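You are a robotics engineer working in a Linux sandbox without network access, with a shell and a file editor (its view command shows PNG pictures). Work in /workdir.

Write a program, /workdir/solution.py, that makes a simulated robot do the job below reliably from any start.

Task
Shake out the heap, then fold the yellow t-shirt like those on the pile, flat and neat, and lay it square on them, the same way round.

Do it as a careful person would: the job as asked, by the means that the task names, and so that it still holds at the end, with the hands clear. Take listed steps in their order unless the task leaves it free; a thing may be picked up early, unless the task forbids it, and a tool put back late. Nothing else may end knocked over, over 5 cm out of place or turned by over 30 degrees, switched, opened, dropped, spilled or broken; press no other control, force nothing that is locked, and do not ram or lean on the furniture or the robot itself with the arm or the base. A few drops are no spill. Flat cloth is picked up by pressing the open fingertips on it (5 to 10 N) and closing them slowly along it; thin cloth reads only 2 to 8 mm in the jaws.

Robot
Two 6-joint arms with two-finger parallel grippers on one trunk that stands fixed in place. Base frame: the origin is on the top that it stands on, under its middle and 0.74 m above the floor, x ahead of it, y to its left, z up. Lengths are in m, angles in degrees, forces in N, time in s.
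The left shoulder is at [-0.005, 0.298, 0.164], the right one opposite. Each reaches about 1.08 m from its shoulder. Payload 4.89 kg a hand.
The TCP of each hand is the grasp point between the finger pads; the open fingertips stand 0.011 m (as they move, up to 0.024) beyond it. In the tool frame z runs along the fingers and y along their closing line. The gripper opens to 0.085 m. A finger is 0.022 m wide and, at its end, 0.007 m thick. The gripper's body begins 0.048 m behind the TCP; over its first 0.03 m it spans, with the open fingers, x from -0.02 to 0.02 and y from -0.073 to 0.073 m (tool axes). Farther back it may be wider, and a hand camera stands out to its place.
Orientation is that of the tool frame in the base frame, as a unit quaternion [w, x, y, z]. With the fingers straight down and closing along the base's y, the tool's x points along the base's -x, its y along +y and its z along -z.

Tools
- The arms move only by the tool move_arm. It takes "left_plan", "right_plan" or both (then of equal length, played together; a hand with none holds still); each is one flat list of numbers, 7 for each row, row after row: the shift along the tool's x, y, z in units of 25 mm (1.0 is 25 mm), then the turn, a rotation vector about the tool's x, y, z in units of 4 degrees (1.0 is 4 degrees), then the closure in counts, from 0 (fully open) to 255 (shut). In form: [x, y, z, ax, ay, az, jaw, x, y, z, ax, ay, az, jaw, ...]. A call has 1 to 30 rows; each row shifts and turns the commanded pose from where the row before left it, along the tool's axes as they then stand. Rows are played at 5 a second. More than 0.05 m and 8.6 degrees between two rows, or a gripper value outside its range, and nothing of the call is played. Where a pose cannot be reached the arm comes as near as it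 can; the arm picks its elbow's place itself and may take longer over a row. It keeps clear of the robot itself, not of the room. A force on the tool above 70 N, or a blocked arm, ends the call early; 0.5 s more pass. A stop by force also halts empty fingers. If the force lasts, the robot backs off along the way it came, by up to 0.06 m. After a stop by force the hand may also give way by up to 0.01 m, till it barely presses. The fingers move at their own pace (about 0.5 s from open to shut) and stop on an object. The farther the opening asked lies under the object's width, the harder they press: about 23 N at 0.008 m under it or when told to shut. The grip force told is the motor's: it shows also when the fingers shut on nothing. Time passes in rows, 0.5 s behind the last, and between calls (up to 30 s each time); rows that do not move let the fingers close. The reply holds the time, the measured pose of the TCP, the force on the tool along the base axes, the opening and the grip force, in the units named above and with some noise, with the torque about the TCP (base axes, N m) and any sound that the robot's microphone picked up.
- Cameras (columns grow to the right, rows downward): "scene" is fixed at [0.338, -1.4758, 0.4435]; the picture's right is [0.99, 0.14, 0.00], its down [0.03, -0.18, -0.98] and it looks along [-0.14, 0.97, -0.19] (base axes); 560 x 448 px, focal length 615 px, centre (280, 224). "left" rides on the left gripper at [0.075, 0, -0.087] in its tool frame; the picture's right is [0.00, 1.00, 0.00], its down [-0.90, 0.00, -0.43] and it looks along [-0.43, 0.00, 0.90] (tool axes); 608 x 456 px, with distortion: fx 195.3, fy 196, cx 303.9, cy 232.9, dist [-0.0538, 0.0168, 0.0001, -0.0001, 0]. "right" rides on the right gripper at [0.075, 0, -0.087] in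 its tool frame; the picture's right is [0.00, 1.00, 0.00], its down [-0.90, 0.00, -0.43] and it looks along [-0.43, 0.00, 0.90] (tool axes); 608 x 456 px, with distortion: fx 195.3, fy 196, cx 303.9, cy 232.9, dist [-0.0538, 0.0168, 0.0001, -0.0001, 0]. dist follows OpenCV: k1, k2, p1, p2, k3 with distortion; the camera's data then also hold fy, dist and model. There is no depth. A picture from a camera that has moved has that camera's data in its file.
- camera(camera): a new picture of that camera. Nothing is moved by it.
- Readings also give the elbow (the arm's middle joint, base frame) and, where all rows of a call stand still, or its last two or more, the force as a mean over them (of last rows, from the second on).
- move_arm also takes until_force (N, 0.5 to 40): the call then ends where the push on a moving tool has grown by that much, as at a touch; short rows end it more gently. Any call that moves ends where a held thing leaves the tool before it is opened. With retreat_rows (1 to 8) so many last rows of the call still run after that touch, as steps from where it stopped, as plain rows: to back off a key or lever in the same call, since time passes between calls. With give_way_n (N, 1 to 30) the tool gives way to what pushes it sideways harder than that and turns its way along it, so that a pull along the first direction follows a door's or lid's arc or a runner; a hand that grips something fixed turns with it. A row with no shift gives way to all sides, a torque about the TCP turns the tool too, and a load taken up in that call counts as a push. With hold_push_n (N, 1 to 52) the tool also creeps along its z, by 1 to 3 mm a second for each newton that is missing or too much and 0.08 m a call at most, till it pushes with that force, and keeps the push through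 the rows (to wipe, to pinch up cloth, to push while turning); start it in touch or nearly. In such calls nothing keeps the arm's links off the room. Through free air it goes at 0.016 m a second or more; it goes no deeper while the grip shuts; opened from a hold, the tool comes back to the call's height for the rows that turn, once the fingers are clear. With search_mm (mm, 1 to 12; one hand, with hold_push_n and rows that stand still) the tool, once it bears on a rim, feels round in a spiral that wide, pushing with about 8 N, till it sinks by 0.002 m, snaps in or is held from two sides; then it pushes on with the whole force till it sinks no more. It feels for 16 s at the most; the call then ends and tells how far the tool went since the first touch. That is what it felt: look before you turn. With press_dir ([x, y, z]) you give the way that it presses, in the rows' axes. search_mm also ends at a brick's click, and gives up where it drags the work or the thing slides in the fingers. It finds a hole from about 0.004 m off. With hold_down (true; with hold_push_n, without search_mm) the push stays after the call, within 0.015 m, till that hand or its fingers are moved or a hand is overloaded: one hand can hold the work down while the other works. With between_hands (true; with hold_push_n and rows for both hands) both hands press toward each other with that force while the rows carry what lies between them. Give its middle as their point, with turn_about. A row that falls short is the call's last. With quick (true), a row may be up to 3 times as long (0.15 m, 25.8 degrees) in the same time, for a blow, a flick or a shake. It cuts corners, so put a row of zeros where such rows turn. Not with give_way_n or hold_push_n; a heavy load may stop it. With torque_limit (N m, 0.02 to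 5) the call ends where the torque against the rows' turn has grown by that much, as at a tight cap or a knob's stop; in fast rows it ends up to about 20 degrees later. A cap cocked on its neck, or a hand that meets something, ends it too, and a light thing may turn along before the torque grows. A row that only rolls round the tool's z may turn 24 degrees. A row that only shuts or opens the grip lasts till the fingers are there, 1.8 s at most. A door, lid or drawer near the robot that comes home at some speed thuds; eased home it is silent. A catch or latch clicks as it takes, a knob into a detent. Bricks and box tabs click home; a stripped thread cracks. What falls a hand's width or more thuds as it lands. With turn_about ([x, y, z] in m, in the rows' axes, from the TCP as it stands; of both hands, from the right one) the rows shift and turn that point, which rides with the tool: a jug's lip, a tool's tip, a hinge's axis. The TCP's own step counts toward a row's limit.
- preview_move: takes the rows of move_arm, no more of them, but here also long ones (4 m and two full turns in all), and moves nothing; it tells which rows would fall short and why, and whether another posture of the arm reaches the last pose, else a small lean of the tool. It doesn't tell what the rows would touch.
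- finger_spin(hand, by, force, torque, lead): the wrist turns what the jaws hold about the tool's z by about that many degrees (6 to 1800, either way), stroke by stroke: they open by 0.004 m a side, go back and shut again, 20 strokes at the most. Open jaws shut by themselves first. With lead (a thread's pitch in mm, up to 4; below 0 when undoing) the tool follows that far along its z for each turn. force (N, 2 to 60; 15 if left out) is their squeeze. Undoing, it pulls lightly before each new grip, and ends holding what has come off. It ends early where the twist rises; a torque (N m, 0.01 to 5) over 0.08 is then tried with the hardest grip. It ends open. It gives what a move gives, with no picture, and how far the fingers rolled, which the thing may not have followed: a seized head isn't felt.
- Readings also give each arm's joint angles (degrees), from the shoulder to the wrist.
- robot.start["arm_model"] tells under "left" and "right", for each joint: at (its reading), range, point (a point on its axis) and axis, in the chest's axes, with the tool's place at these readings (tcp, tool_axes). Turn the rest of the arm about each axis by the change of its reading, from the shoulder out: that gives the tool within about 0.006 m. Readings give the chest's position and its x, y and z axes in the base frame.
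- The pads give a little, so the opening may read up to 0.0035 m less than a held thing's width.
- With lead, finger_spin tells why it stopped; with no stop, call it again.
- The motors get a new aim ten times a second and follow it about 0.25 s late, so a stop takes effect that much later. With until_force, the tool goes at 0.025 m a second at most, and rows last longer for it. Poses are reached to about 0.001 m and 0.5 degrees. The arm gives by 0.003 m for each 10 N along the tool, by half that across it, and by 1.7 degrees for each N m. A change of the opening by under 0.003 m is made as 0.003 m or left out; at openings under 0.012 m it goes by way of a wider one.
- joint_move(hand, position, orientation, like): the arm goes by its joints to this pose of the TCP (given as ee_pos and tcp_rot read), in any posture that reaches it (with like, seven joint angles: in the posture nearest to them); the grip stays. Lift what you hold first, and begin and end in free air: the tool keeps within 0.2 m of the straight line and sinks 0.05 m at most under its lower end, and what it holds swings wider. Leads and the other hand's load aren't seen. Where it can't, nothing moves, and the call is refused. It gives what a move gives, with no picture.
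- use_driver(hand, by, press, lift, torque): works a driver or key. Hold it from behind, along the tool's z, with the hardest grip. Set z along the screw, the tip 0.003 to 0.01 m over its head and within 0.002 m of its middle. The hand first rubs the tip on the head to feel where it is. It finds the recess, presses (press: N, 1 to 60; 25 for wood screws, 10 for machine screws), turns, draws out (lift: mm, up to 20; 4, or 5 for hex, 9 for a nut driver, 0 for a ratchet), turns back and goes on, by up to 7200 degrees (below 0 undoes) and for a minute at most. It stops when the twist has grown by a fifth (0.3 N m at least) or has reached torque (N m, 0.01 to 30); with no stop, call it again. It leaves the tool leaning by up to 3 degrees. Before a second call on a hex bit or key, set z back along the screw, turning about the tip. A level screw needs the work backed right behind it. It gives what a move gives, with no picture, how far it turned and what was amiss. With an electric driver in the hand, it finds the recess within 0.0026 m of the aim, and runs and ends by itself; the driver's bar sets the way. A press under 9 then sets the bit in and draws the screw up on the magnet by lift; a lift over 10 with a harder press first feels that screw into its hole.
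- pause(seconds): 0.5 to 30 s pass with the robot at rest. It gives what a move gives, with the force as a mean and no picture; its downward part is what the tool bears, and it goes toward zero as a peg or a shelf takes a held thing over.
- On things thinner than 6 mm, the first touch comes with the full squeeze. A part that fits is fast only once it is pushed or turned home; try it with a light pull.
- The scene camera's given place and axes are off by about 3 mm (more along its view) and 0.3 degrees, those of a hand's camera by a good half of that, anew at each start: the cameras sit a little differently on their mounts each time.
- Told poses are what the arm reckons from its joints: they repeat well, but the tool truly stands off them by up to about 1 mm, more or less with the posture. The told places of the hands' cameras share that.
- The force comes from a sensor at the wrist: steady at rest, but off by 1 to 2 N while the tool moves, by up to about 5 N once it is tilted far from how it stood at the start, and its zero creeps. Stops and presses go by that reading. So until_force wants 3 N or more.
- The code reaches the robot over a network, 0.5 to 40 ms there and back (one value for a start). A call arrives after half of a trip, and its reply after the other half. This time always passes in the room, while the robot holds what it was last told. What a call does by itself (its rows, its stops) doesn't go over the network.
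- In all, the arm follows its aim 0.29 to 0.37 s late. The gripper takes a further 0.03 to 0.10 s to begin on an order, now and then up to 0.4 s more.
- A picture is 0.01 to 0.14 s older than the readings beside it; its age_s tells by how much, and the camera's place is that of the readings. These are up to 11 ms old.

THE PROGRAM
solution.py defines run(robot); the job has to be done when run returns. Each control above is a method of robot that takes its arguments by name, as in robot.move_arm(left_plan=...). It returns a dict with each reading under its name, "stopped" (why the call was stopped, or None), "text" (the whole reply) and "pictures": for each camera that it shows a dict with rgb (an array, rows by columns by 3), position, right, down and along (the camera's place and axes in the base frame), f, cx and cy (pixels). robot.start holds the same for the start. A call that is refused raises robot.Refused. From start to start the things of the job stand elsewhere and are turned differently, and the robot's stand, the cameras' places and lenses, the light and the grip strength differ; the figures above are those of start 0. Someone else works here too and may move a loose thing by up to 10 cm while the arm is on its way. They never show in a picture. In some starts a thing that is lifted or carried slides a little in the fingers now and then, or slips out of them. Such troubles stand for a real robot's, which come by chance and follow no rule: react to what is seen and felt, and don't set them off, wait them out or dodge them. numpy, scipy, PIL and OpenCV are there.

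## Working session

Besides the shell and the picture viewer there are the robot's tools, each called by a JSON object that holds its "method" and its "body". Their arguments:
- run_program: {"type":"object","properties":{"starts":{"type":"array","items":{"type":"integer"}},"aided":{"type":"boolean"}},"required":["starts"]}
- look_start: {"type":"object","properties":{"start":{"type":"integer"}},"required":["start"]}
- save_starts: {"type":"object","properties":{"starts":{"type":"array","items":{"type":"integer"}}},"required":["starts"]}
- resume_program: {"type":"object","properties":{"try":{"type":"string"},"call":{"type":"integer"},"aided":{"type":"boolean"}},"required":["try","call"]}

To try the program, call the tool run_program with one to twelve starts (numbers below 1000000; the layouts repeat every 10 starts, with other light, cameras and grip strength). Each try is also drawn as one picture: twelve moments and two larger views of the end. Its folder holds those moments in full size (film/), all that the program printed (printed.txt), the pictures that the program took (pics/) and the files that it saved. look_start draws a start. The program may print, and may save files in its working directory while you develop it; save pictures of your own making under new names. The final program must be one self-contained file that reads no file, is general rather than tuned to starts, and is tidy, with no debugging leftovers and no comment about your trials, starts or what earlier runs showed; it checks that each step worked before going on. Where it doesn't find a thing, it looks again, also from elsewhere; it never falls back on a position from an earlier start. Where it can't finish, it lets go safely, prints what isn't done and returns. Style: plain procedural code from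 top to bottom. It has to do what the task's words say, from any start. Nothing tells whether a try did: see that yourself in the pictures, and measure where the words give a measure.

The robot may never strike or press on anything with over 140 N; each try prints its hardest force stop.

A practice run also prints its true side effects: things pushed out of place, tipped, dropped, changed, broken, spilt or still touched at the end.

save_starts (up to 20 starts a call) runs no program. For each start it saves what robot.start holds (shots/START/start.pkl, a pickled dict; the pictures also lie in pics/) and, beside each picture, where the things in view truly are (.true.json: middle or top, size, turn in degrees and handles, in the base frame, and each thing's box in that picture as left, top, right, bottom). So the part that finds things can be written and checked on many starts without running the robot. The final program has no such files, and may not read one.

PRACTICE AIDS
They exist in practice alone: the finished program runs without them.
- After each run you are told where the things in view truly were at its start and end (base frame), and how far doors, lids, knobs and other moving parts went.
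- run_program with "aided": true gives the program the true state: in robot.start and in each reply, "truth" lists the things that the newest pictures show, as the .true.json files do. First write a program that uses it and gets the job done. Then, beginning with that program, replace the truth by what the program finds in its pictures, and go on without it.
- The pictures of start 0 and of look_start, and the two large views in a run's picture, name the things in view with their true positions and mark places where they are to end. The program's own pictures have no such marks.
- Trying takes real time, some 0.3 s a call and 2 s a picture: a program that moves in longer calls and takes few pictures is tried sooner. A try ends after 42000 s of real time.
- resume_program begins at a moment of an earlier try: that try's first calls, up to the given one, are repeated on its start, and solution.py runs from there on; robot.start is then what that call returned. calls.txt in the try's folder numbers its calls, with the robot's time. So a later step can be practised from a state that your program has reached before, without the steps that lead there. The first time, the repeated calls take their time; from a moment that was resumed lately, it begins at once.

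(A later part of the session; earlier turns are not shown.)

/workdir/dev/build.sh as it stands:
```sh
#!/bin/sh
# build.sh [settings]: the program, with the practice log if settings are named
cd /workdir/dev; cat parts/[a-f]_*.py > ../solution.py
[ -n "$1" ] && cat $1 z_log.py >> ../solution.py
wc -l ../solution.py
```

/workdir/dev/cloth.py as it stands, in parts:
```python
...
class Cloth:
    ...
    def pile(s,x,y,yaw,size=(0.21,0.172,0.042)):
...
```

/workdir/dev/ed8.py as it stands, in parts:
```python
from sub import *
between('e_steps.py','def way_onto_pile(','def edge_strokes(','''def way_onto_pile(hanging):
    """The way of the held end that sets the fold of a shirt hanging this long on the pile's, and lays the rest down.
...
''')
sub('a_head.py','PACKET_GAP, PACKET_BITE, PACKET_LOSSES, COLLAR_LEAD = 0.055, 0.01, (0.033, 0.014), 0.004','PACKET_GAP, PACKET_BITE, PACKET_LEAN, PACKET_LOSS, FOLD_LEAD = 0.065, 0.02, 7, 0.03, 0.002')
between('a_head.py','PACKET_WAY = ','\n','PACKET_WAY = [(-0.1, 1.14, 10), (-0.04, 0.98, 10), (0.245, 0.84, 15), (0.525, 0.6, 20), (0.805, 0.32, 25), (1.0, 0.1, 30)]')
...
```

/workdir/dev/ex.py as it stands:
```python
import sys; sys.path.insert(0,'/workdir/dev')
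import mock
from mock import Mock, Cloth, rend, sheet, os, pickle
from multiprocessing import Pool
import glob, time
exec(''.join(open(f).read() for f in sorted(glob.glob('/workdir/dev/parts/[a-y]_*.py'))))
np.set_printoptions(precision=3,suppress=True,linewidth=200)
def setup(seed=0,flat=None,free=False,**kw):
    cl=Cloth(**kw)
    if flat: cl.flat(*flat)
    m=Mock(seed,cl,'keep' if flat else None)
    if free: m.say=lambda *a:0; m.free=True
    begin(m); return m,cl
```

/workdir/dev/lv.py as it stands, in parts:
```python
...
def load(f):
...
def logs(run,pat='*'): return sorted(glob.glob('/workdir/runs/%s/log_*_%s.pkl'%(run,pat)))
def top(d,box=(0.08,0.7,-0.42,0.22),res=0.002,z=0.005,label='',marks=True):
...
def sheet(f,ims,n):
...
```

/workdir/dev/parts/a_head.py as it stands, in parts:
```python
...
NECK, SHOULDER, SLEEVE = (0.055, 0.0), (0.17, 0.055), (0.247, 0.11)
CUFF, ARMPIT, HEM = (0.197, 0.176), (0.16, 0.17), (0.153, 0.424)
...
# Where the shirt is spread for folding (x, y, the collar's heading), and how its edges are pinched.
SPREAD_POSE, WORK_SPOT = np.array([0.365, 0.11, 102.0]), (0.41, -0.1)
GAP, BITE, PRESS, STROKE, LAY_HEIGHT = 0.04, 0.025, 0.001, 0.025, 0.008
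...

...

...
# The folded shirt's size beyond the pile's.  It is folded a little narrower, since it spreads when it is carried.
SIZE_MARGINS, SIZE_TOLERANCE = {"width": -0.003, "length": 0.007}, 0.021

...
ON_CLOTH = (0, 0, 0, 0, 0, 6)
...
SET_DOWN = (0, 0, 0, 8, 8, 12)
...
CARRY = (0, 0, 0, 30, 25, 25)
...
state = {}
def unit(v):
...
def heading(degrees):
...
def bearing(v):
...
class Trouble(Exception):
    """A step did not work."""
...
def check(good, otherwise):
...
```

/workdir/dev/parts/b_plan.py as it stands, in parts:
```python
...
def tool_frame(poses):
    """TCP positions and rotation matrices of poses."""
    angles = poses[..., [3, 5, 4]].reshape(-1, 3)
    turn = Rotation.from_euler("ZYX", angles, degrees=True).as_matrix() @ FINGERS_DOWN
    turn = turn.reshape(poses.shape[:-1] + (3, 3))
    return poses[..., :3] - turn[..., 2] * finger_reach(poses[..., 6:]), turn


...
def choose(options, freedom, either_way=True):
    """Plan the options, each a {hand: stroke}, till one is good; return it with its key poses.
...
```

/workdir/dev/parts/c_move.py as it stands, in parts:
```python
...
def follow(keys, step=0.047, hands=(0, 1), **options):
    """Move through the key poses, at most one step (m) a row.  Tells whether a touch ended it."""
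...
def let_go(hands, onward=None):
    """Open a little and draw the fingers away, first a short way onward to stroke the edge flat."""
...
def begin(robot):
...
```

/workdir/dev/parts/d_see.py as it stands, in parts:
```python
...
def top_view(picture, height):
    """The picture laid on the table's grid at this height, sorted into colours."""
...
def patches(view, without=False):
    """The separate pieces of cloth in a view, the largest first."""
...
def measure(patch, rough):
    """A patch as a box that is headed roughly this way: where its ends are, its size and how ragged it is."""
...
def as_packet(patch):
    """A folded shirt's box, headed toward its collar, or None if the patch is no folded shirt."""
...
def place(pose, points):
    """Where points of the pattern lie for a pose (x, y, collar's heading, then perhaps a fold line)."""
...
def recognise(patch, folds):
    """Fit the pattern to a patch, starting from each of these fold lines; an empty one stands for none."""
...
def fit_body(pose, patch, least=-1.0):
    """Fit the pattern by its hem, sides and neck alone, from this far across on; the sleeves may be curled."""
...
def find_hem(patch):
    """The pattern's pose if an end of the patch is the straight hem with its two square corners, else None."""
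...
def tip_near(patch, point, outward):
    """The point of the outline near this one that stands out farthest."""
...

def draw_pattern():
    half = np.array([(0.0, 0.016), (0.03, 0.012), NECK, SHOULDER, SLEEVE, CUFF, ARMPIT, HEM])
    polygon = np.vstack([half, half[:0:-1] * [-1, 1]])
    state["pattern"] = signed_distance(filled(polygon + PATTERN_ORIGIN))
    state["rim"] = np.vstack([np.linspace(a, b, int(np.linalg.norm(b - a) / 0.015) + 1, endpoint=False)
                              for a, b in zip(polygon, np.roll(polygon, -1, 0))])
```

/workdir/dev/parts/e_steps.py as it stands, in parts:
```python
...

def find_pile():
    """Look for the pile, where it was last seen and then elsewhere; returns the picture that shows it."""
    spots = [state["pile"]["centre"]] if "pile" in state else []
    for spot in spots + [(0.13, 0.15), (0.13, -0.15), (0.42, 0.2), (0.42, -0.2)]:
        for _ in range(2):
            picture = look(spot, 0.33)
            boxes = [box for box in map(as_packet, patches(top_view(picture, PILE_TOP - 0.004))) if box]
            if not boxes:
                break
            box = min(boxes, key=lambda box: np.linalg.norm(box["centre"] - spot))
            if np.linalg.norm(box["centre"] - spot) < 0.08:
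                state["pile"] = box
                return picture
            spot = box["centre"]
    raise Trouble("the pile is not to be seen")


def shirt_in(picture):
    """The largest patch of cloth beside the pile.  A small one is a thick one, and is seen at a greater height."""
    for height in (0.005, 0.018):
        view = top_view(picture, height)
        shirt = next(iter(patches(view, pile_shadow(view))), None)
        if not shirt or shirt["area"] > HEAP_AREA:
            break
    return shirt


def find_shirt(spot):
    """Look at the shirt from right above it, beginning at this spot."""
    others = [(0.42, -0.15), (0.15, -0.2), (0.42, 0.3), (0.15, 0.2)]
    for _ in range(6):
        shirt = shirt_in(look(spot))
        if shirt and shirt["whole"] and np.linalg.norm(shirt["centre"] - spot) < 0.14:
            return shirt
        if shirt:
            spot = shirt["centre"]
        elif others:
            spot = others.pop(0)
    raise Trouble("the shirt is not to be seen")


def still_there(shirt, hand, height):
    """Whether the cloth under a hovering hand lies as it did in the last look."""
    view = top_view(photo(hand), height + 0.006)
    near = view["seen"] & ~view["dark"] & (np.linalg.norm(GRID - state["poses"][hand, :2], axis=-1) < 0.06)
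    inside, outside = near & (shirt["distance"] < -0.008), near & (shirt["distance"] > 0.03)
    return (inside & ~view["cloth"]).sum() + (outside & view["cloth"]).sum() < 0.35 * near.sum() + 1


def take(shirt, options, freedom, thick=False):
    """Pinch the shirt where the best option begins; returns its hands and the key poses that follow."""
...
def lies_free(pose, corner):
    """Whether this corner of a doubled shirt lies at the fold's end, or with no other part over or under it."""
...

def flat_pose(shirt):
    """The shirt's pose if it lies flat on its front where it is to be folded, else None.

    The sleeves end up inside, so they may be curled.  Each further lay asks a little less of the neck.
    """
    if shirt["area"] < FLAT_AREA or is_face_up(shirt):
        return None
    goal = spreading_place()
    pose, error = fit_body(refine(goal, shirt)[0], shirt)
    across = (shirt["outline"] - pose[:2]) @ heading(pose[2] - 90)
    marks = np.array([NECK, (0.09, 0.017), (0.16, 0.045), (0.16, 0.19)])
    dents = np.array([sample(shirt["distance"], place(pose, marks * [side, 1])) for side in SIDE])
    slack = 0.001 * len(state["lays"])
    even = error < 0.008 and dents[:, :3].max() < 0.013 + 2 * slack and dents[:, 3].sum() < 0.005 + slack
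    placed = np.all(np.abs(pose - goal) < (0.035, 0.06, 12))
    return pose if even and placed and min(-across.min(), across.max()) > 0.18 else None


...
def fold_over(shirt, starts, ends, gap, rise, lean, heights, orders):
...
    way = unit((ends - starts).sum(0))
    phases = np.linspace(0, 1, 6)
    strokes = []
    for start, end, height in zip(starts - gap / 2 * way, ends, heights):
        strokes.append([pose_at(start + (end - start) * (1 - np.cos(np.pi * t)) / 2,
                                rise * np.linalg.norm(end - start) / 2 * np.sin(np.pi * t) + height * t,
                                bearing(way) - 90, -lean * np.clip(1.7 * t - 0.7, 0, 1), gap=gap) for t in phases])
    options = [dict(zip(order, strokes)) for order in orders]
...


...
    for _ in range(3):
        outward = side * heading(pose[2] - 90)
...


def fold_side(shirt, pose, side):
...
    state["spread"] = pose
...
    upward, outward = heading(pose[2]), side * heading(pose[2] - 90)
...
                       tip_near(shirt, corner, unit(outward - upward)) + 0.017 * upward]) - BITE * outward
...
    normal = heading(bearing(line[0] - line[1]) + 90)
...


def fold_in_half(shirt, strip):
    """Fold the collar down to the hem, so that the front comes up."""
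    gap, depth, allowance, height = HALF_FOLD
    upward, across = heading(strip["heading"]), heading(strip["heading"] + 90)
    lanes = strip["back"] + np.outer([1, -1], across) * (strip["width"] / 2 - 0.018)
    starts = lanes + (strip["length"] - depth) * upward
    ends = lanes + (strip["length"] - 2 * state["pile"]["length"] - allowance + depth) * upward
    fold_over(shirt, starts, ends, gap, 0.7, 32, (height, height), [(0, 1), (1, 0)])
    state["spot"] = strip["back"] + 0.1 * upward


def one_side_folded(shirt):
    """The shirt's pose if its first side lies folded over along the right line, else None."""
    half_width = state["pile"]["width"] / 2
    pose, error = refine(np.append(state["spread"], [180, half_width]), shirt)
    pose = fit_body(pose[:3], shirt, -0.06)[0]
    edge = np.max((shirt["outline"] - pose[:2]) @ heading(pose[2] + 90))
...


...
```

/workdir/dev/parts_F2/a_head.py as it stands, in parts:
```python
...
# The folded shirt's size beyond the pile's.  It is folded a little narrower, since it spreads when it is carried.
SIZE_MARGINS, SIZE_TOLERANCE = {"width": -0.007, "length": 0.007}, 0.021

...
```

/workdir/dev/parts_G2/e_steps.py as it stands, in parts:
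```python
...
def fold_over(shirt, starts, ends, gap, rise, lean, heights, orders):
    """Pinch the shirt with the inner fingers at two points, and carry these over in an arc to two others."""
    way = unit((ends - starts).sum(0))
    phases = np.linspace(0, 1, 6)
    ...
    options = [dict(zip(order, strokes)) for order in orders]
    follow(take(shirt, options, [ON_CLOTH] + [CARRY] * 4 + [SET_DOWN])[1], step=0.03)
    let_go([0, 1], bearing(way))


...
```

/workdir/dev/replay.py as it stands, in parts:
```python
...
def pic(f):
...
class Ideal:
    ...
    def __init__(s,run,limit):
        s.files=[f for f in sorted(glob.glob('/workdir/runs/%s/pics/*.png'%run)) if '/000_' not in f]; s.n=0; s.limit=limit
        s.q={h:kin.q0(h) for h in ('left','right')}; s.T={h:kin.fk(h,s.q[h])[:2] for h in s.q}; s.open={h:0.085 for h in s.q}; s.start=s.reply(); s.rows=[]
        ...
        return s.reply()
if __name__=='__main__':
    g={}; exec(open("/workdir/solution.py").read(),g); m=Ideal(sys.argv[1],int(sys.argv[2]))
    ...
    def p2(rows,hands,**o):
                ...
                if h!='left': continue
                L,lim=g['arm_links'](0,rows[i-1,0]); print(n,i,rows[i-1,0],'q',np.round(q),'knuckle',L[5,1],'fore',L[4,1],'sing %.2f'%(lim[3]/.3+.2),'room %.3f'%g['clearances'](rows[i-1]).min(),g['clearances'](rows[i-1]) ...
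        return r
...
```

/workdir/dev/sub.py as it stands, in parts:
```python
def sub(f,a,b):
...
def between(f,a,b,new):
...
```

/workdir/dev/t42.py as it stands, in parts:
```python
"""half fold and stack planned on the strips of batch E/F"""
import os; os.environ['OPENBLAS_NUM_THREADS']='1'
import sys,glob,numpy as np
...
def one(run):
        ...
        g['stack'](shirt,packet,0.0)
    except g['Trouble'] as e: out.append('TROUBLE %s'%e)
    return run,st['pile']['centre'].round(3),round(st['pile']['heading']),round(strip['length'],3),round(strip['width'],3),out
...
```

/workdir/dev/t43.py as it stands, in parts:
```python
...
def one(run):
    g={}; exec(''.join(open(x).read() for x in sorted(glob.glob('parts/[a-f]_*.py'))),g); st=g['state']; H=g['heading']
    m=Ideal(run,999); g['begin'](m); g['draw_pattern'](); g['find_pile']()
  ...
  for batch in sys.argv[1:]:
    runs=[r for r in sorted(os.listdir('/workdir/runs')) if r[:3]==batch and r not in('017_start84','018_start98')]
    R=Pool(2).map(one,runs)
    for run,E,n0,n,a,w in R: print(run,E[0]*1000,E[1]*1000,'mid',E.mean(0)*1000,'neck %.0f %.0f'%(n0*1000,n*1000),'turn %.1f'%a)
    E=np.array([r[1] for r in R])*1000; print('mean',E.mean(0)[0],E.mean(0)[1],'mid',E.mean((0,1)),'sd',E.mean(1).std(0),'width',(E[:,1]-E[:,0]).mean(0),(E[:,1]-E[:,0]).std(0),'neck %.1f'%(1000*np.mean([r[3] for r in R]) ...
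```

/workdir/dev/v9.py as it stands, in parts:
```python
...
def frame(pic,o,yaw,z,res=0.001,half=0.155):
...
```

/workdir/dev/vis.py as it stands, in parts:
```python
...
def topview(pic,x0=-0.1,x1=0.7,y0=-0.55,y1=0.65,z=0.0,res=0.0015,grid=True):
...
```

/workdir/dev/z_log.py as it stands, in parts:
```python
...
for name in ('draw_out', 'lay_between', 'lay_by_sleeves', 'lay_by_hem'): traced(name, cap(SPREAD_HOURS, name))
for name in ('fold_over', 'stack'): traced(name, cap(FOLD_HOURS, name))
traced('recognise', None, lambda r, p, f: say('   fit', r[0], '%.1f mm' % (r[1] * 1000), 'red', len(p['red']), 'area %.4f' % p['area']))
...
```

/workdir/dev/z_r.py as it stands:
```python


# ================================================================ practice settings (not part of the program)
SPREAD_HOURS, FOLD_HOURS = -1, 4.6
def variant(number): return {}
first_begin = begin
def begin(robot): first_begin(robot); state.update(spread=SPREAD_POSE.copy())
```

View /tmp/c.png

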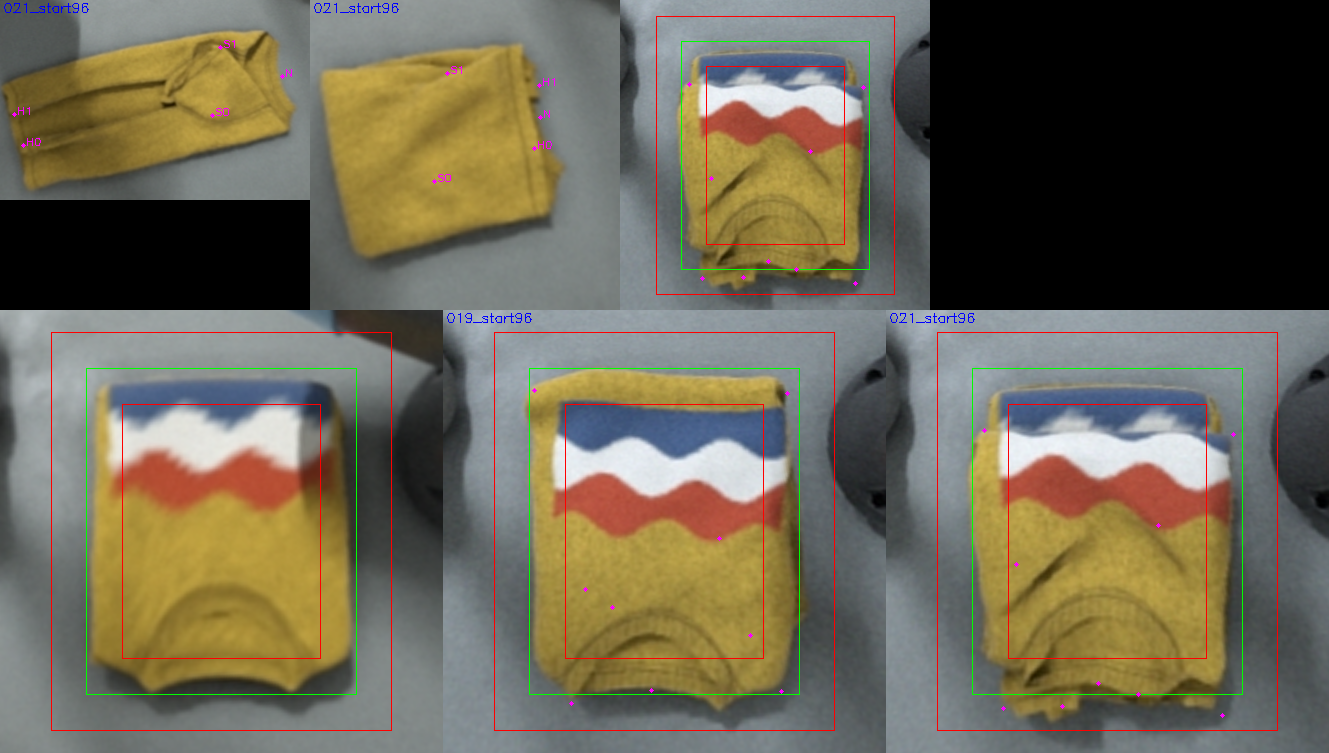

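View /tmp/b.png

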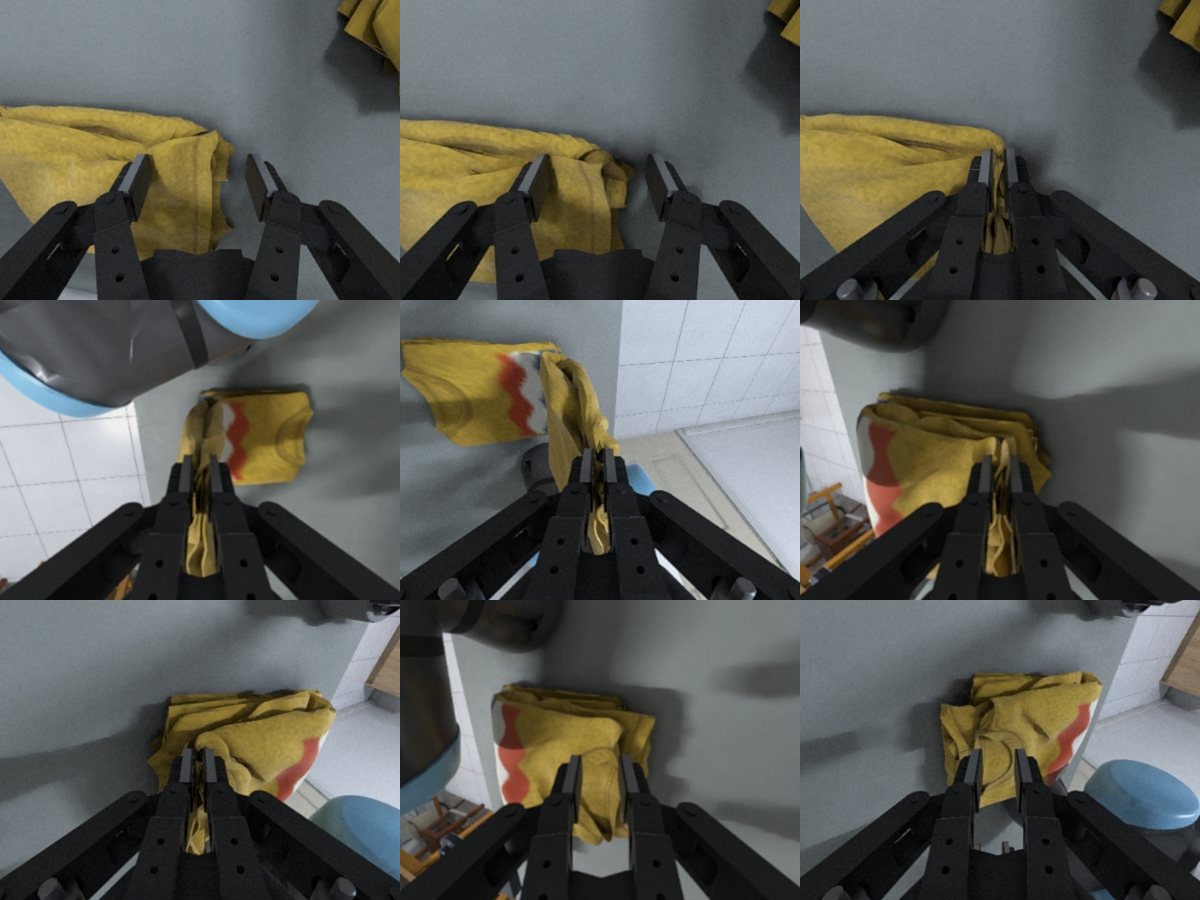

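```bash
cd /workdir/dev; cp -r parts parts_G2; cp parts_F2/* parts/; sed -i "s/traced('packet_on_pile', None, lambda r:/traced('packet_on_pile', None, lambda r, *p:/" z_log.py; cat > ed9.py <<'EOF'
from sub import *
sub('e_steps.py','''"""Pinch the shirt with the inner fingers at two points, and carry these over in an arc to two others."""''','''"""Pinch the shirt with the inner fingers at one or two points, and carry these over in an arc to the ends."""''')
sub('e_steps.py','''    follow(take(shirt, options, [ON_CLOTH] + [CARRY] * 4 + [SET_DOWN])[1], step=0.03)
    let_go([0, 1], bearing(way))
''','''    hands, keys = take(shirt, options, [ON_CLOTH] + [CARRY] * 4 + [SET_DOWN])
    follow(keys, step=0.03)
    let_go(hands, bearing(way))


def fold_sleeve(shirt, pose, side):
    """Fold a sleeve in at its seam, so that its side will close over it.  Returns the shirt and its pose after that."""
    for _ in range(3):
        outward = side * heading(pose[2] - 90)
        start = tip_near(shirt, place(pose, np.array([SLEEVE]) * [side, 1])[0], outward) - BITE * outward
        beyond = (start - pose[:2]) @ outward - ARMPIT[0]
        if beyond < 0:
            return shirt, pose
        fold_over(shirt, start[None], start[None] - (beyond + max(beyond, 0.045)) * outward, GAP, 0.8, 40, [0.014], [[0], [1]])
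        shirt = find_shirt(WORK_SPOT)
        pose, error = fit_body(pose, shirt, -1.0 if side < 0 else -0.06)
        check(error < 0.009, "the shirt did not stay flat")
    raise Trouble("the sleeve does not stay folded in")
''')
between('e_steps.py','def fold_side(','def fold_in_half(','''def fold_side(shirt, pose, side):
    """Fold a sleeve and then its side over the back, along a line that gives the pile's width."""
    state["spread"] = pose
    shirt, pose = fold_sleeve(shirt, pose, side)
    upward, outward = heading(pose[2]), side * heading(pose[2] - 90)
    seam, corner = place(pose, np.array([(ARMPIT[0], SLEEVE[1]), HEM]) * [side, 1])
    starts = np.array([tip_near(shirt, seam, outward),
                       tip_near(shirt, corner, unit(outward - upward)) + 0.017 * upward]) - BITE * outward
    line = place(pose, [(0, SLEEVE[1]), (0, HEM[1])]) + np.outer(state["pile"]["width"] / 2 + np.array(SIDE_FOLDS[side]), outward)
    normal = heading(bearing(line[0] - line[1]) + 90)
    fold_over(shirt, starts, starts - 2 * np.outer((starts - line[0]) @ normal, normal), GAP, 0.8, 40, (0.02, 0.014), [(0, 1)])


''')
between('a_head.py',"# For each side's fold",'\n\n','''# For each side's fold, its line beyond the pile's half width at the sleeve and at the hem.
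SIDE_FOLDS = {-1: (0.008, 0.015), 1: (-0.014, -0.01)}''')
sub('a_head.py','{"width": -0.007, "length": 0.007}','{"width": -0.003, "length": 0.007}')
EOF
python ed9.py; cat > t45.py <<'EOF'
"""sleeve and side folds planned on the flat shirts of batch E/F"""
import os; os.environ['OPENBLAS_NUM_THREADS']='1'
import sys,glob,numpy as np
from replay import Ideal,pic,Done
from multiprocessing import Pool
def one(run):
    g={}; exec(''.join(open(x).read() for x in sorted(glob.glob('parts/[a-f]_*.py'))),g); st=g['state']
    m=Ideal(run,999); g['begin'](m); g['draw_pattern'](); g['find_pile']()
    P=[pic(f) for f in sorted(glob.glob('/workdir/runs/%s/pics/*.png'%run)) if '/000_' not in f]
    L=[p for p in P if p['position'][2]>0.47 and p['position'][0]>0.3]
    g['photo']=lambda h:None; g['still_there']=lambda *a:True; st['lays']=[0]*9
    out=[]; choose=g['choose']
    def c2(o,f,**k):
        r=choose(o,f,**k); keys=r[1]; i=[x is r[0] for x in o].index(True)
        if len(f)>1: out.append('%s %.3f l%.0f r%.0f'%(list(r[0]),g['clearances'](keys).min(),np.abs(keys[...,4]).max(),np.abs(keys[...,5]).max()))
        return r
    g['choose']=c2
    try:
        for side,p in ((-1,L[-4]),(1,L[-3])):
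            shirt=g['shirt_in'](p); pose=g['flat_pose'](shirt) if side<0 else g['one_side_folded'](shirt); o=side*g['heading'](pose[2]-90)
            out.append('reach %.3f'%((shirt['outline']-pose[:2])@o).max())
            def fs(spot):
                g['look'](spot); return dict(shirt,outline=shirt['outline']-np.maximum((shirt['outline']-pose[:2])@o-0.165,0)[:,None]*o)
            g['find_shirt']=fs; g['look'](g['WORK_SPOT']); g['fold_side'](shirt,pose,side)
    except g['Trouble'] as e: out.append('TROUBLE %s'%e)
    return run,out
if __name__=='__main__':
    runs=[r for r in sorted(os.listdir('/workdir/runs')) if r[:3] in('017','018') and r not in('017_start84','018_start98')]
    with Pool(2) as p:
        for r in p.imap(one,runs): print(*r)
EOF
python t45.py; sed -n 36,52p ../runs/018_start96/calls.txt | tr '\n' ';'
```

```text
017_start78 ['reach 0.243', '[0] 0.049 l40 r0', '[0, 1] 0.033 l40 r46', 'reach 0.204', '[0] 0.049 l40 r0', '[0, 1] 0.038 l40 r7']
017_start79 ['reach 0.201', '[0] 0.049 l40 r0', '[0, 1] 0.031 l41 r52', 'reach 0.197', '[0] 0.049 l40 r0', '[0, 1] 0.035 l40 r9']
017_start80 ['reach 0.183', '[0, 1] 0.033 l40 r47', 'reach 0.183', '[0, 1] 0.035 l40 r11']
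017_start81 ['reach 0.238', '[0] 0.049 l40 r0', '[0, 1] 0.033 l40 r45', 'reach 0.199', '[0] 0.049 l40 r0', '[0, 1] 0.035 l40 r11']
017_start82 ['reach 0.199', '[0] 0.049 l40 r0', '[0, 1] 0.032 l41 r57', 'reach 0.239', '[0] 0.049 l40 r0', '[0, 1] 0.035 l40 r9']
017_start83 ['reach 0.189', '[0] 0.049 l40 r0', '[0, 1] 0.032 l41 r55', 'reach 0.206', '[0] 0.049 l40 r0', '[0, 1] 0.035 l40 r13']
017_start85 ['reach 0.205', '[0] 0.049 l40 r0', '[0, 1] 0.032 l41 r52', 'reach 0.197', '[0] 0.049 l40 r0', '[0, 1] 0.035 l40 r9']
017_start86 ['reach 0.211', '[0] 0.049 l40 r0', '[0, 1] 0.032 l41 r50', 'reach 0.191', '[0] 0.049 l40 r0', '[0, 1] 0.035 l40 r10']
017_start87 ['reach 0.240', '[0] 0.049 l40 r0', '[0, 1] 0.032 l40 r49', 'reach 0.197', '[0] 0.049 l40 r0', '[0, 1] 0.035 l40 r8']
017_start88 ['reach 0.195', '[0] 0.049 l40 r0', '[0, 1] 0.033 l40 r44', 'reach 0.193', '[0] 0.049 l40 r0', '[0, 1] 0.035 l40 r14']
017_start89 ['reach 0.205', '[0] 0.049 l40 r0', '[0, 1] 0.032 l40 r49', 'reach 0.221', '[0] 0.049 l40 r0', '[0, 1] 0.035 l40 r12']
018_start100 ['reach 0.251', '[0] 0.049 l40 r0', '[0, 1] 0.032 l40 r34', 'reach 0.196', '[0] 0.049 l40 r0', '[0, 1] 0.035 l40 r5']
018_start84 ['reach 0.227', '[0] 0.049 l40 r0', '[0, 1] 0.032 l41 r63', 'reach 0.200', '[0] 0.049 l40 r0', '[0, 1] 0.035 l40 r11']
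018_start90 ['reach 0.249', '[0] 0.049 l40 r0', '[0, 1] 0.033 l40 r42', 'reach 0.197', '[0] 0.049 l40 r0', '[0, 1] 0.035 l40 r9']
018_start91 ['reach 0.198', '[0] 0.049 l40 r0', '[0, 1] 0.032 l41 r52', 'reach 0.189', '[0] 0.049 l40 r0', '[0, 1] 0.035 l40 r14']
018_start92 ['reach 0.230', '[0] 0.049 l40 r0', '[0, 1] 0.031 l41 r63', 'reach 0.197', '[0] 0.049 l40 r0', '[0, 1] 0.035 l40 r14']
018_start93 ['reach 0.187', '[0, 1] 0.032 l40 r46', 'reach 0.196', '[0] 0.049 l40 r0', '[0, 1] 0.035 l40 r7']
018_start94 ['reach 0.218', '[0] 0.049 l40 r0', '[0, 1] 0.033 l40 r43', 'reach 0.202', '[0] 0.049 l40 r0', '[0, 1] 0.035 l40 r12']
018_start95 ['reach 0.240', '[0] 0.049 l40 r0', '[0, 1] 0.031 l41 r60', 'reach 0.222', '[0] 0.049 l40 r0', '[0, 1] 0.035 l40 r8']
018_start96 ['reach 0.218', '[0] 0.049 l40 r0', '[0, 1] 0.031 l41 r51', 'reach 0.237', '[0] 0.037 l40 r0', '[0, 1] 0.035 l40 r8']
018_start97 ['reach 0.205', '[0] 0.049 l40 r0', '[0, 1] 0.033 l40 r47', 'reach 0.200', '[0] 0.049 l40 r0', '[0, 1] 0.035 l40 r7']
018_start99 ['reach 0.196', '[0] 0.049 l40 r0', '[0, 1] 0.032 l41 r57', 'reach 0.242', '[0] 0.029 l40 r23', '[0, 1] 0.035 l40 r9']
36 84.1 s move_arm;37 90.5 s move_arm;38 94.0 s move_arm;39 99.9 s move_arm;40 104.5 s move_arm;41 106.5 s move_arm;42 108.7 s move_arm;43 108.8 s camera;44 112.1 s move_arm;45 112.1 s camera;46 113.6 s move_arm;47 120.0 s move_arm;48 124.7 s move_arm;49 126.5 s move_arm;50 128.8 s move_arm;51 128.8 s camera;52 131.2 s move_arm;
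```

```bash
cd /workdir/dev; python - <<'EOF'
from sub import *
sub('e_steps.py','        if beyond < 0:\n','        if beyond < -0.005:\n')
EOF
sed -i 's/state.update(spread=SPREAD_POSE.copy())/state.update(lays=[0] * 5)/' z_r.py; sed -i "s/^for name in ('fold_over', 'stack'): traced(name, cap(FOLD_HOURS, name))/&\ntraced('fold_sleeve', None, lambda r, s, p, side: say('   sleeve in', r[1], 'reach %.3f' % ((r[0]['outline'] - r[1][:2]) @ (side * heading(r[1][2] - 90))).max()))/" z_log.py; ./build.sh z_r.py; python -c "
g={}; exec(open('/workdir/solution.py').read(),g); print('ok')"
```

```text
1287 ../solution.py
ok
```

{"method": "resume_program", "body": {"try": "018_start96", "call": 43, "aided": true}}

```text
start 96: the program ran to its end; ended at 232 s after 105 calls; force stops 0; side effects: none; picture: runs/022_start96/film.png
truly, at the start (base frame, m): yellow t-shirt middle [0.137, -0.201, 0.03], its own corners (two of the hem, then the upper outer ends) [[0.145, -0.272, 0.002], [0.139, -0.217, 0.001], [0.239, -0.165, 0.001], [0.062, -0.261, 0.001]], the middle of its top edge [0.164, -0.115, 0.004], 20% lying open
truly, at the end (base frame, m): yellow t-shirt middle [0.119, 0.211, 0.055], its own corners (two of the hem, then the upper outer ends) [[0.212, 0.242, 0.056], [0.191, 0.177, 0.061], [0.13, 0.202, 0.047], [0.151, 0.253, 0.067]], the middle of its top edge [0.232, 0.205, 0.043], 30% lying open; folded yellow t-shirt middle [0.123, 0.204, 0.031], turned -93.0 degrees; folded yellow t-shirt middle [0.121, 0.205, 0.01], turned -96.0 degrees
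{}
```

```bash
cd /workdir/dev; ./build.sh; cat > v16.py <<'EOF'
"""v16.py run...: the last looks of logged tries and the packet on the pile"""
from lv import *
from v9 import frame
n=int(sys.argv[1]); rows=[]
for run in sys.argv[2:]:
    A=[load(f) for f in logs(run,'look_*')]; L=[d for d in A if d['pic']['position'][2]>0.47]
    ims=[top(d,(0.12,0.66,-0.38,0.18),res=0.0018,z=0.008,label=run[-6:]) for d in L[-n:]]
    for f in logs(run,'packet_on_pile_*')[:1]:
        d=load(f); pile=[t for x in A for t in x['truth'] if t['name'].startswith('folded') and t['centre'][2]>0.02][-1]
        im,px=frame(d['pic'],np.array(pile['centre'][:2]),pile['yaw']+90,0.05)
        for p in d['shirt']['corners']+[d['shirt']['neck']]+d['shirt']['own_corners']: cv2.circle(im,px(np.array(p)),2,(255,0,255),-1)
        ims.append(im)
    rows+=ims+[np.zeros_like(ims[0])]*(n+1-len(ims))
sheet('/tmp/a.png',rows,4)
EOF
r=$(ls ../runs | tail -1); grep -v truth ../runs/$r/trace.txt | cut -c1-210 | grep -E 'packet|on pile|strip|pinch 3|sleeve|side|flat|TROUBLE'; python v16.py 7 $r
```

```text
1215 ../solution.py
 112.9  1051 #4      flat [  0.353   0.105 104.033] area 0.1447 5
 123.1  1129 #8       take/pinch 3 | l [0.1782, -0.0758, 0.0268] F [1.5, 1.4, 10.7] 0.0033
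 125.5  1156 #9       fold_sleeve/fold_over 9 | l [0.2884, -0.0466, 0.0322] F [1.0, 0.4, 0.4] 0.0033 | r [0.1708, -0.8399, 0.3719] F [-0.4, 0.1, 0.1] 0.0399
 129.6  1182 #17     sleeve in [  0.347   0.105 104.743] reach 0.166
 140.4  1267 #22      take/pinch 3 | l [0.2242, -0.0377, 0.0287] F [2.0, 1.1, 12.9] 0.0056 | r [0.3072, -0.3139, 0.0274] F [1.8, 0.2, 5.5] 0.0036
 148.5  1357 #33     strip {'heading': 105.468, 'back': [0.483, -0.309], 'length': 0.438, 'width': 0.262, 'centre': [0.424, -0.098], 'ragged': 0.079, 'fill': 1.012} False
 148.5  1357 #33     one side [  0.345   0.099 103.693]
 148.5  1357 #33     flat None area 0.1163 5
 158.6  1453 #37      take/pinch 3 | l [0.5949, 0.0597, 0.0265] F [-0.7, -0.1, 7.3] 0.0033
 161.2  1486 #38      fold_sleeve/fold_over 10 | l [0.4557, 0.0267, 0.0339] F [-0.2, -1.2, 0.2] 0.0026 | r [0.4206, -0.5403, 0.302] F [-0.8, 0.3, -0.5] 0.0403
 165.7  1511 #46     sleeve in [  0.362   0.104 102.23 ] reach 0.164
 176.3  1652 #51      take/pinch 3 | l [0.5394, 0.0362, 0.0279] F [-1.8, -1.9, 12.4] 0.0053 | r [0.5875, -0.2582, 0.0264] F [-1.6, 0.6, 5.1] 0.0050
 183.7  1739 #62     strip {'heading': 103.782, 'back': [0.458, -0.317], 'length': 0.437, 'width': 0.19, 'centre': [0.406, -0.105], 'ragged': 0.003, 'fill': 0.961} True
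 183.7  1739 #62     flat None area 0.0799 5
 195.2  1888 #67      take/pinch 3 | l [0.281, 0.0722, 0.0282] F [0.0, 1.4, 11.5] 0.0043 | r [0.4367, 0.1123, 0.0287] F [0.7, -1.3, 11.6] 0.0053
 204.4  2038 #78     packet {'heading': -75.303, 'back': [0.405, -0.11], 'length': 0.224, 'width': 0.191, 'centre': [0.433, -0.219], 'ragged': 0.004, 'fill': 0.955}
 213.3  2070 #83      take/pinch 3 | l [0.4738, -0.1027, 0.0543] F [0.1, -0.1, 0.9] 0.0551 | r [0.3408, -0.1378, 0.0542] F [-0.2, -0.1, -0.1] 0.0551
 232.1  2543 #103    on pile ({'heading': 0.571, 'back': [0.011, 0.197], 'length': 0.224, 'width': 0.191, 'centre': [0.123, 0.198], 'ragged': 0.004, 'fill': 0.955}, 'together', {'heading': -0.0, 'back': [0.022,
```

View /tmp/a.png

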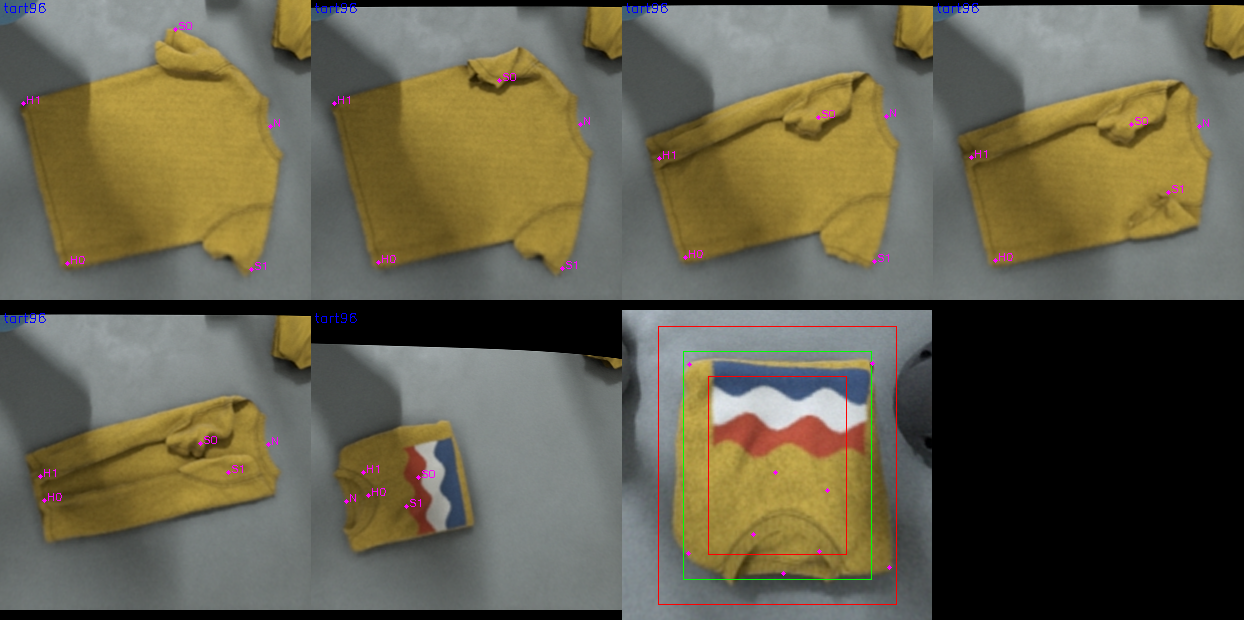

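```bash
cd /workdir/dev; cat > t46.py <<'EOF'
"""edges of strip, packet and stacked packet in logged tries"""
from lv import *
import ex
from ex import heading,state
np.set_printoptions(precision=0,suppress=True,linewidth=220)
ex.draw_pattern()
def edges(s,o,h,ds):
    q=s['outline']-o; u,v=q@heading(h-90),-q@heading(h)
    return 1000*np.array([[f(u[np.abs(v-d)<0.01],initial=0) for d in ds] for f in(np.min,np.max)])
for run in sys.argv[1:]:
    A=[load(f) for f in logs(run,'look_*')]; L=[d for d in A if d['pic']['position'][2]>0.47]; state['pile']=L[-1]['pile']
    S=[ex.shirt_in(d['pic']) for d in L]; k=[i for i,s in enumerate(S) if 0.06<s['area']<0.09]
    if not k: continue
    k=k[-1]; b=ex.measure(S[k],102); N=np.array(L[k]['shirt']['neck'][:2])
    E=edges(S[k],N,b['heading'],(0.04,0.08,0.13,0.2,0.3,0.39)); print(run,'strip',E[0],E[1],'w',E[1]-E[0])
    d=L[k-2]; N=np.array(d['shirt']['neck'][:2]); p=ex.fit_body(ex.SPREAD_POSE,S[k-2],-0.06)[0]; print('   one side',edges(S[k-2],N,p[2],(0.04,0.08,0.13,0.2,0.3,0.39))[0],'strip turn %.1f'%(b['heading']-p[2]))
    if k+1<len(S) and ex.as_packet(S[k+1]):
        b=ex.as_packet(S[k+1]); E=edges(S[k+1],np.array(L[k+1]['shirt']['neck'][:2]),b['heading'],(0.03,0.06,0.1,0.14,0.18)); print('   packet',E[0],E[1],'w',E[1]-E[0],'len %.3f'%b['length'])
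    for f in logs(run,'packet_on_pile_*')[:1]:
        d=load(f); pile=[t for x in A for t in x['truth'] if t['name'].startswith('folded') and t['centre'][2]>0.02][-1]; c=np.array(pile['centre'][:2]); h=pile['yaw']+90
        s=min(ex.patches(ex.top_view(d['pic'],0.048)),key=lambda p:np.linalg.norm(p['centre']-c)); E=edges(s,c+0.105*heading(h),h,(0.03,0.06,0.1,0.14,0.18)); v=(s['outline']-c)@heading(h)
        print('   on pile',E[0],E[1],'w',E[1]-E[0],'ends %.0f %.0f'%(1000*v.min(),1000*v.max()),'neck %.0f'%(1000*(np.array(d['shirt']['neck'][:2])-c)@heading(h-90)))
EOF
python t46.py 022_start96 016_start70 016_start72 016_start75
python - <<'EOF'
import sys; sys.path.insert(0,'/workdir/dev')
from lv import *
L=[load(f) for f in logs('022_start96','look_*')]; L=[d for d in L if d['pic']['position'][2]>0.47]
ims=[top(d,(0.17,0.6,-0.15,0.15),res=0.001,z=0.008) for d in L[1:5]]
sheet('/tmp/b.png',ims,4)
EOF
```

```text
022_start96 strip [-100. -103. -103. -101. -100.  -92.] [91. 89. 87. 86. 86. 77.] w [190. 192. 190. 186. 186. 169.]
   one side [-91. -95. -93. -90. -82. -69.] strip turn 0.2
   packet [-89. -89. -92. -92. -87.] [ 96. 101. 103. 104.  96.] w [185. 191. 195. 196. 184.] len 0.224
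   on pile [-114. -113. -105. -101.  -97.] [102. 104. 100. 100.  92.] w [217. 217. 205. 201. 189.] ends -106 115 neck -7
016_start70 strip [-73. -74. -75. -74. -75. -66.] [ 99. 100.  98.  97.  97.  96.] w [172. 174. 174. 172. 172. 162.]
   one side [-160. -197. -178. -150. -143. -139.] strip turn 0.9
   packet [-102. -103. -105. -104.  -95.] [66. 69. 71. 53. 66.] w [169. 172. 176. 157. 160.] len 0.218
   on pile [-94. -94. -91. -88. -86.] [96. 98. 99. 95. 92.] w [190. 192. 190. 184. 178.] ends -112 115 neck 13
016_start72 strip [-71. -74. -76. -76. -82. -79.] [90. 91. 90. 89. 96. 97.] w [161. 165. 165. 165. 177. 177.]
   one side [-176. -207. -199. -160. -155. -152.] strip turn -0.0
   packet [-89. -91. -93. -92. -86.] [80. 82. 83. 82. 80.] w [169. 173. 177. 173. 165.] len 0.220
   on pile [-102.  -97.  -93.  -92.  -85.] [90. 90. 87. 86. 84.] w [192. 187. 181. 177. 169.] ends -108 118 neck 1
016_start75 strip [-62. -63. -65. -66. -71. -69.] [ 91.  91.  91.  92.  97. 100.] w [153. 155. 156. 159. 168. 169.]
   one side [-173. -207. -188. -153. -151. -149.] strip turn -1.8
   packet [-107. -108. -109. -107. -106.] [59. 60. 60. 59. 51.] w [166. 169. 169. 166. 157.] len 0.215
   on pile [-95. -95. -90. -86. -81.] [92. 91. 89. 84. 86.] w [188. 186. 179. 170. 167.] ends -111 121 neck 8
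```

View /tmp/b.png

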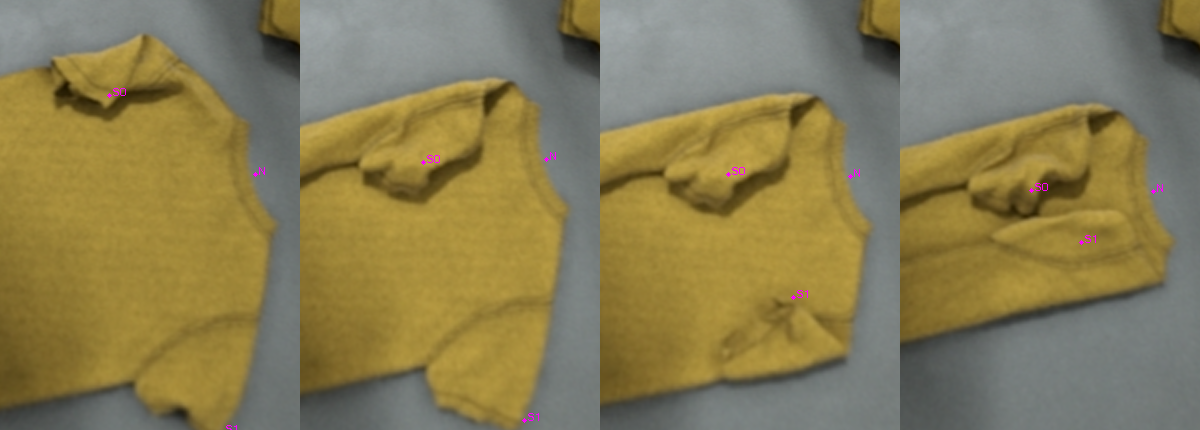

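```bash
cd /workdir/dev; cp -r parts parts_H; cat > t47.py <<'EOF'
"""t47.py run: each look of a try with the fits that the program makes"""
from lv import *
from replay import pic,Ideal
import ex
from ex import state
def go(run):
    m=Ideal(run,999); ex.begin(m); ex.draw_pattern(); ex.find_pile(); ims=[]
    for f in sorted(glob.glob('/workdir/runs/%s/pics/*.png'%run))[3:]:
        p=pic(f)
        if not(p['position'][2]>0.47 and p['position'][0]>0.3): continue
        s=ex.shirt_in(p)
        if not s: continue
        y=-0.42 if p['position'][1]<0.08 else -0.16
        im=vis.topview(p,0.1,0.7,y,y+0.64,z=0.008,res=0.003,grid=False)[:200,:213].copy(); txt=f[-13:-4].strip('/s')[:5]+' %.3f'%s['area']
        if y<-0.4:
            hem=ex.find_hem(s) if s['area']>ex.HEM_AREA else None
            pose,e=ex.recognise(s,[()] if s['area']>ex.OPEN_AREA else ex.FOLD_LINES)
            px=lambda P:np.round((P[:,::-1]-[y,0.1])/0.003).astype(np.int32)
            cv2.polylines(im,[px(ex.place(pose,state['rim']))],True,(0,0,255),1)
            free=len(pose)<4 or all(ex.lies_free(pose,c) for c in np.array(ex.SLEEVE)*[(1,1),(-1,1)])
            txt+=' e%.1f%s%s'%(e*1000,' free'*int(free),' hem'*(hem is not None))
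        cv2.putText(im,txt,(3,12),0,0.38,(255,255,255)); ims.append(im)
    return ims
if __name__=='__main__': sheet('/tmp/a.png',sum([go(r) for r in sys.argv[1:]],[]),6)
EOF
python t47.py 018_start98
```

```text
(no output)
```

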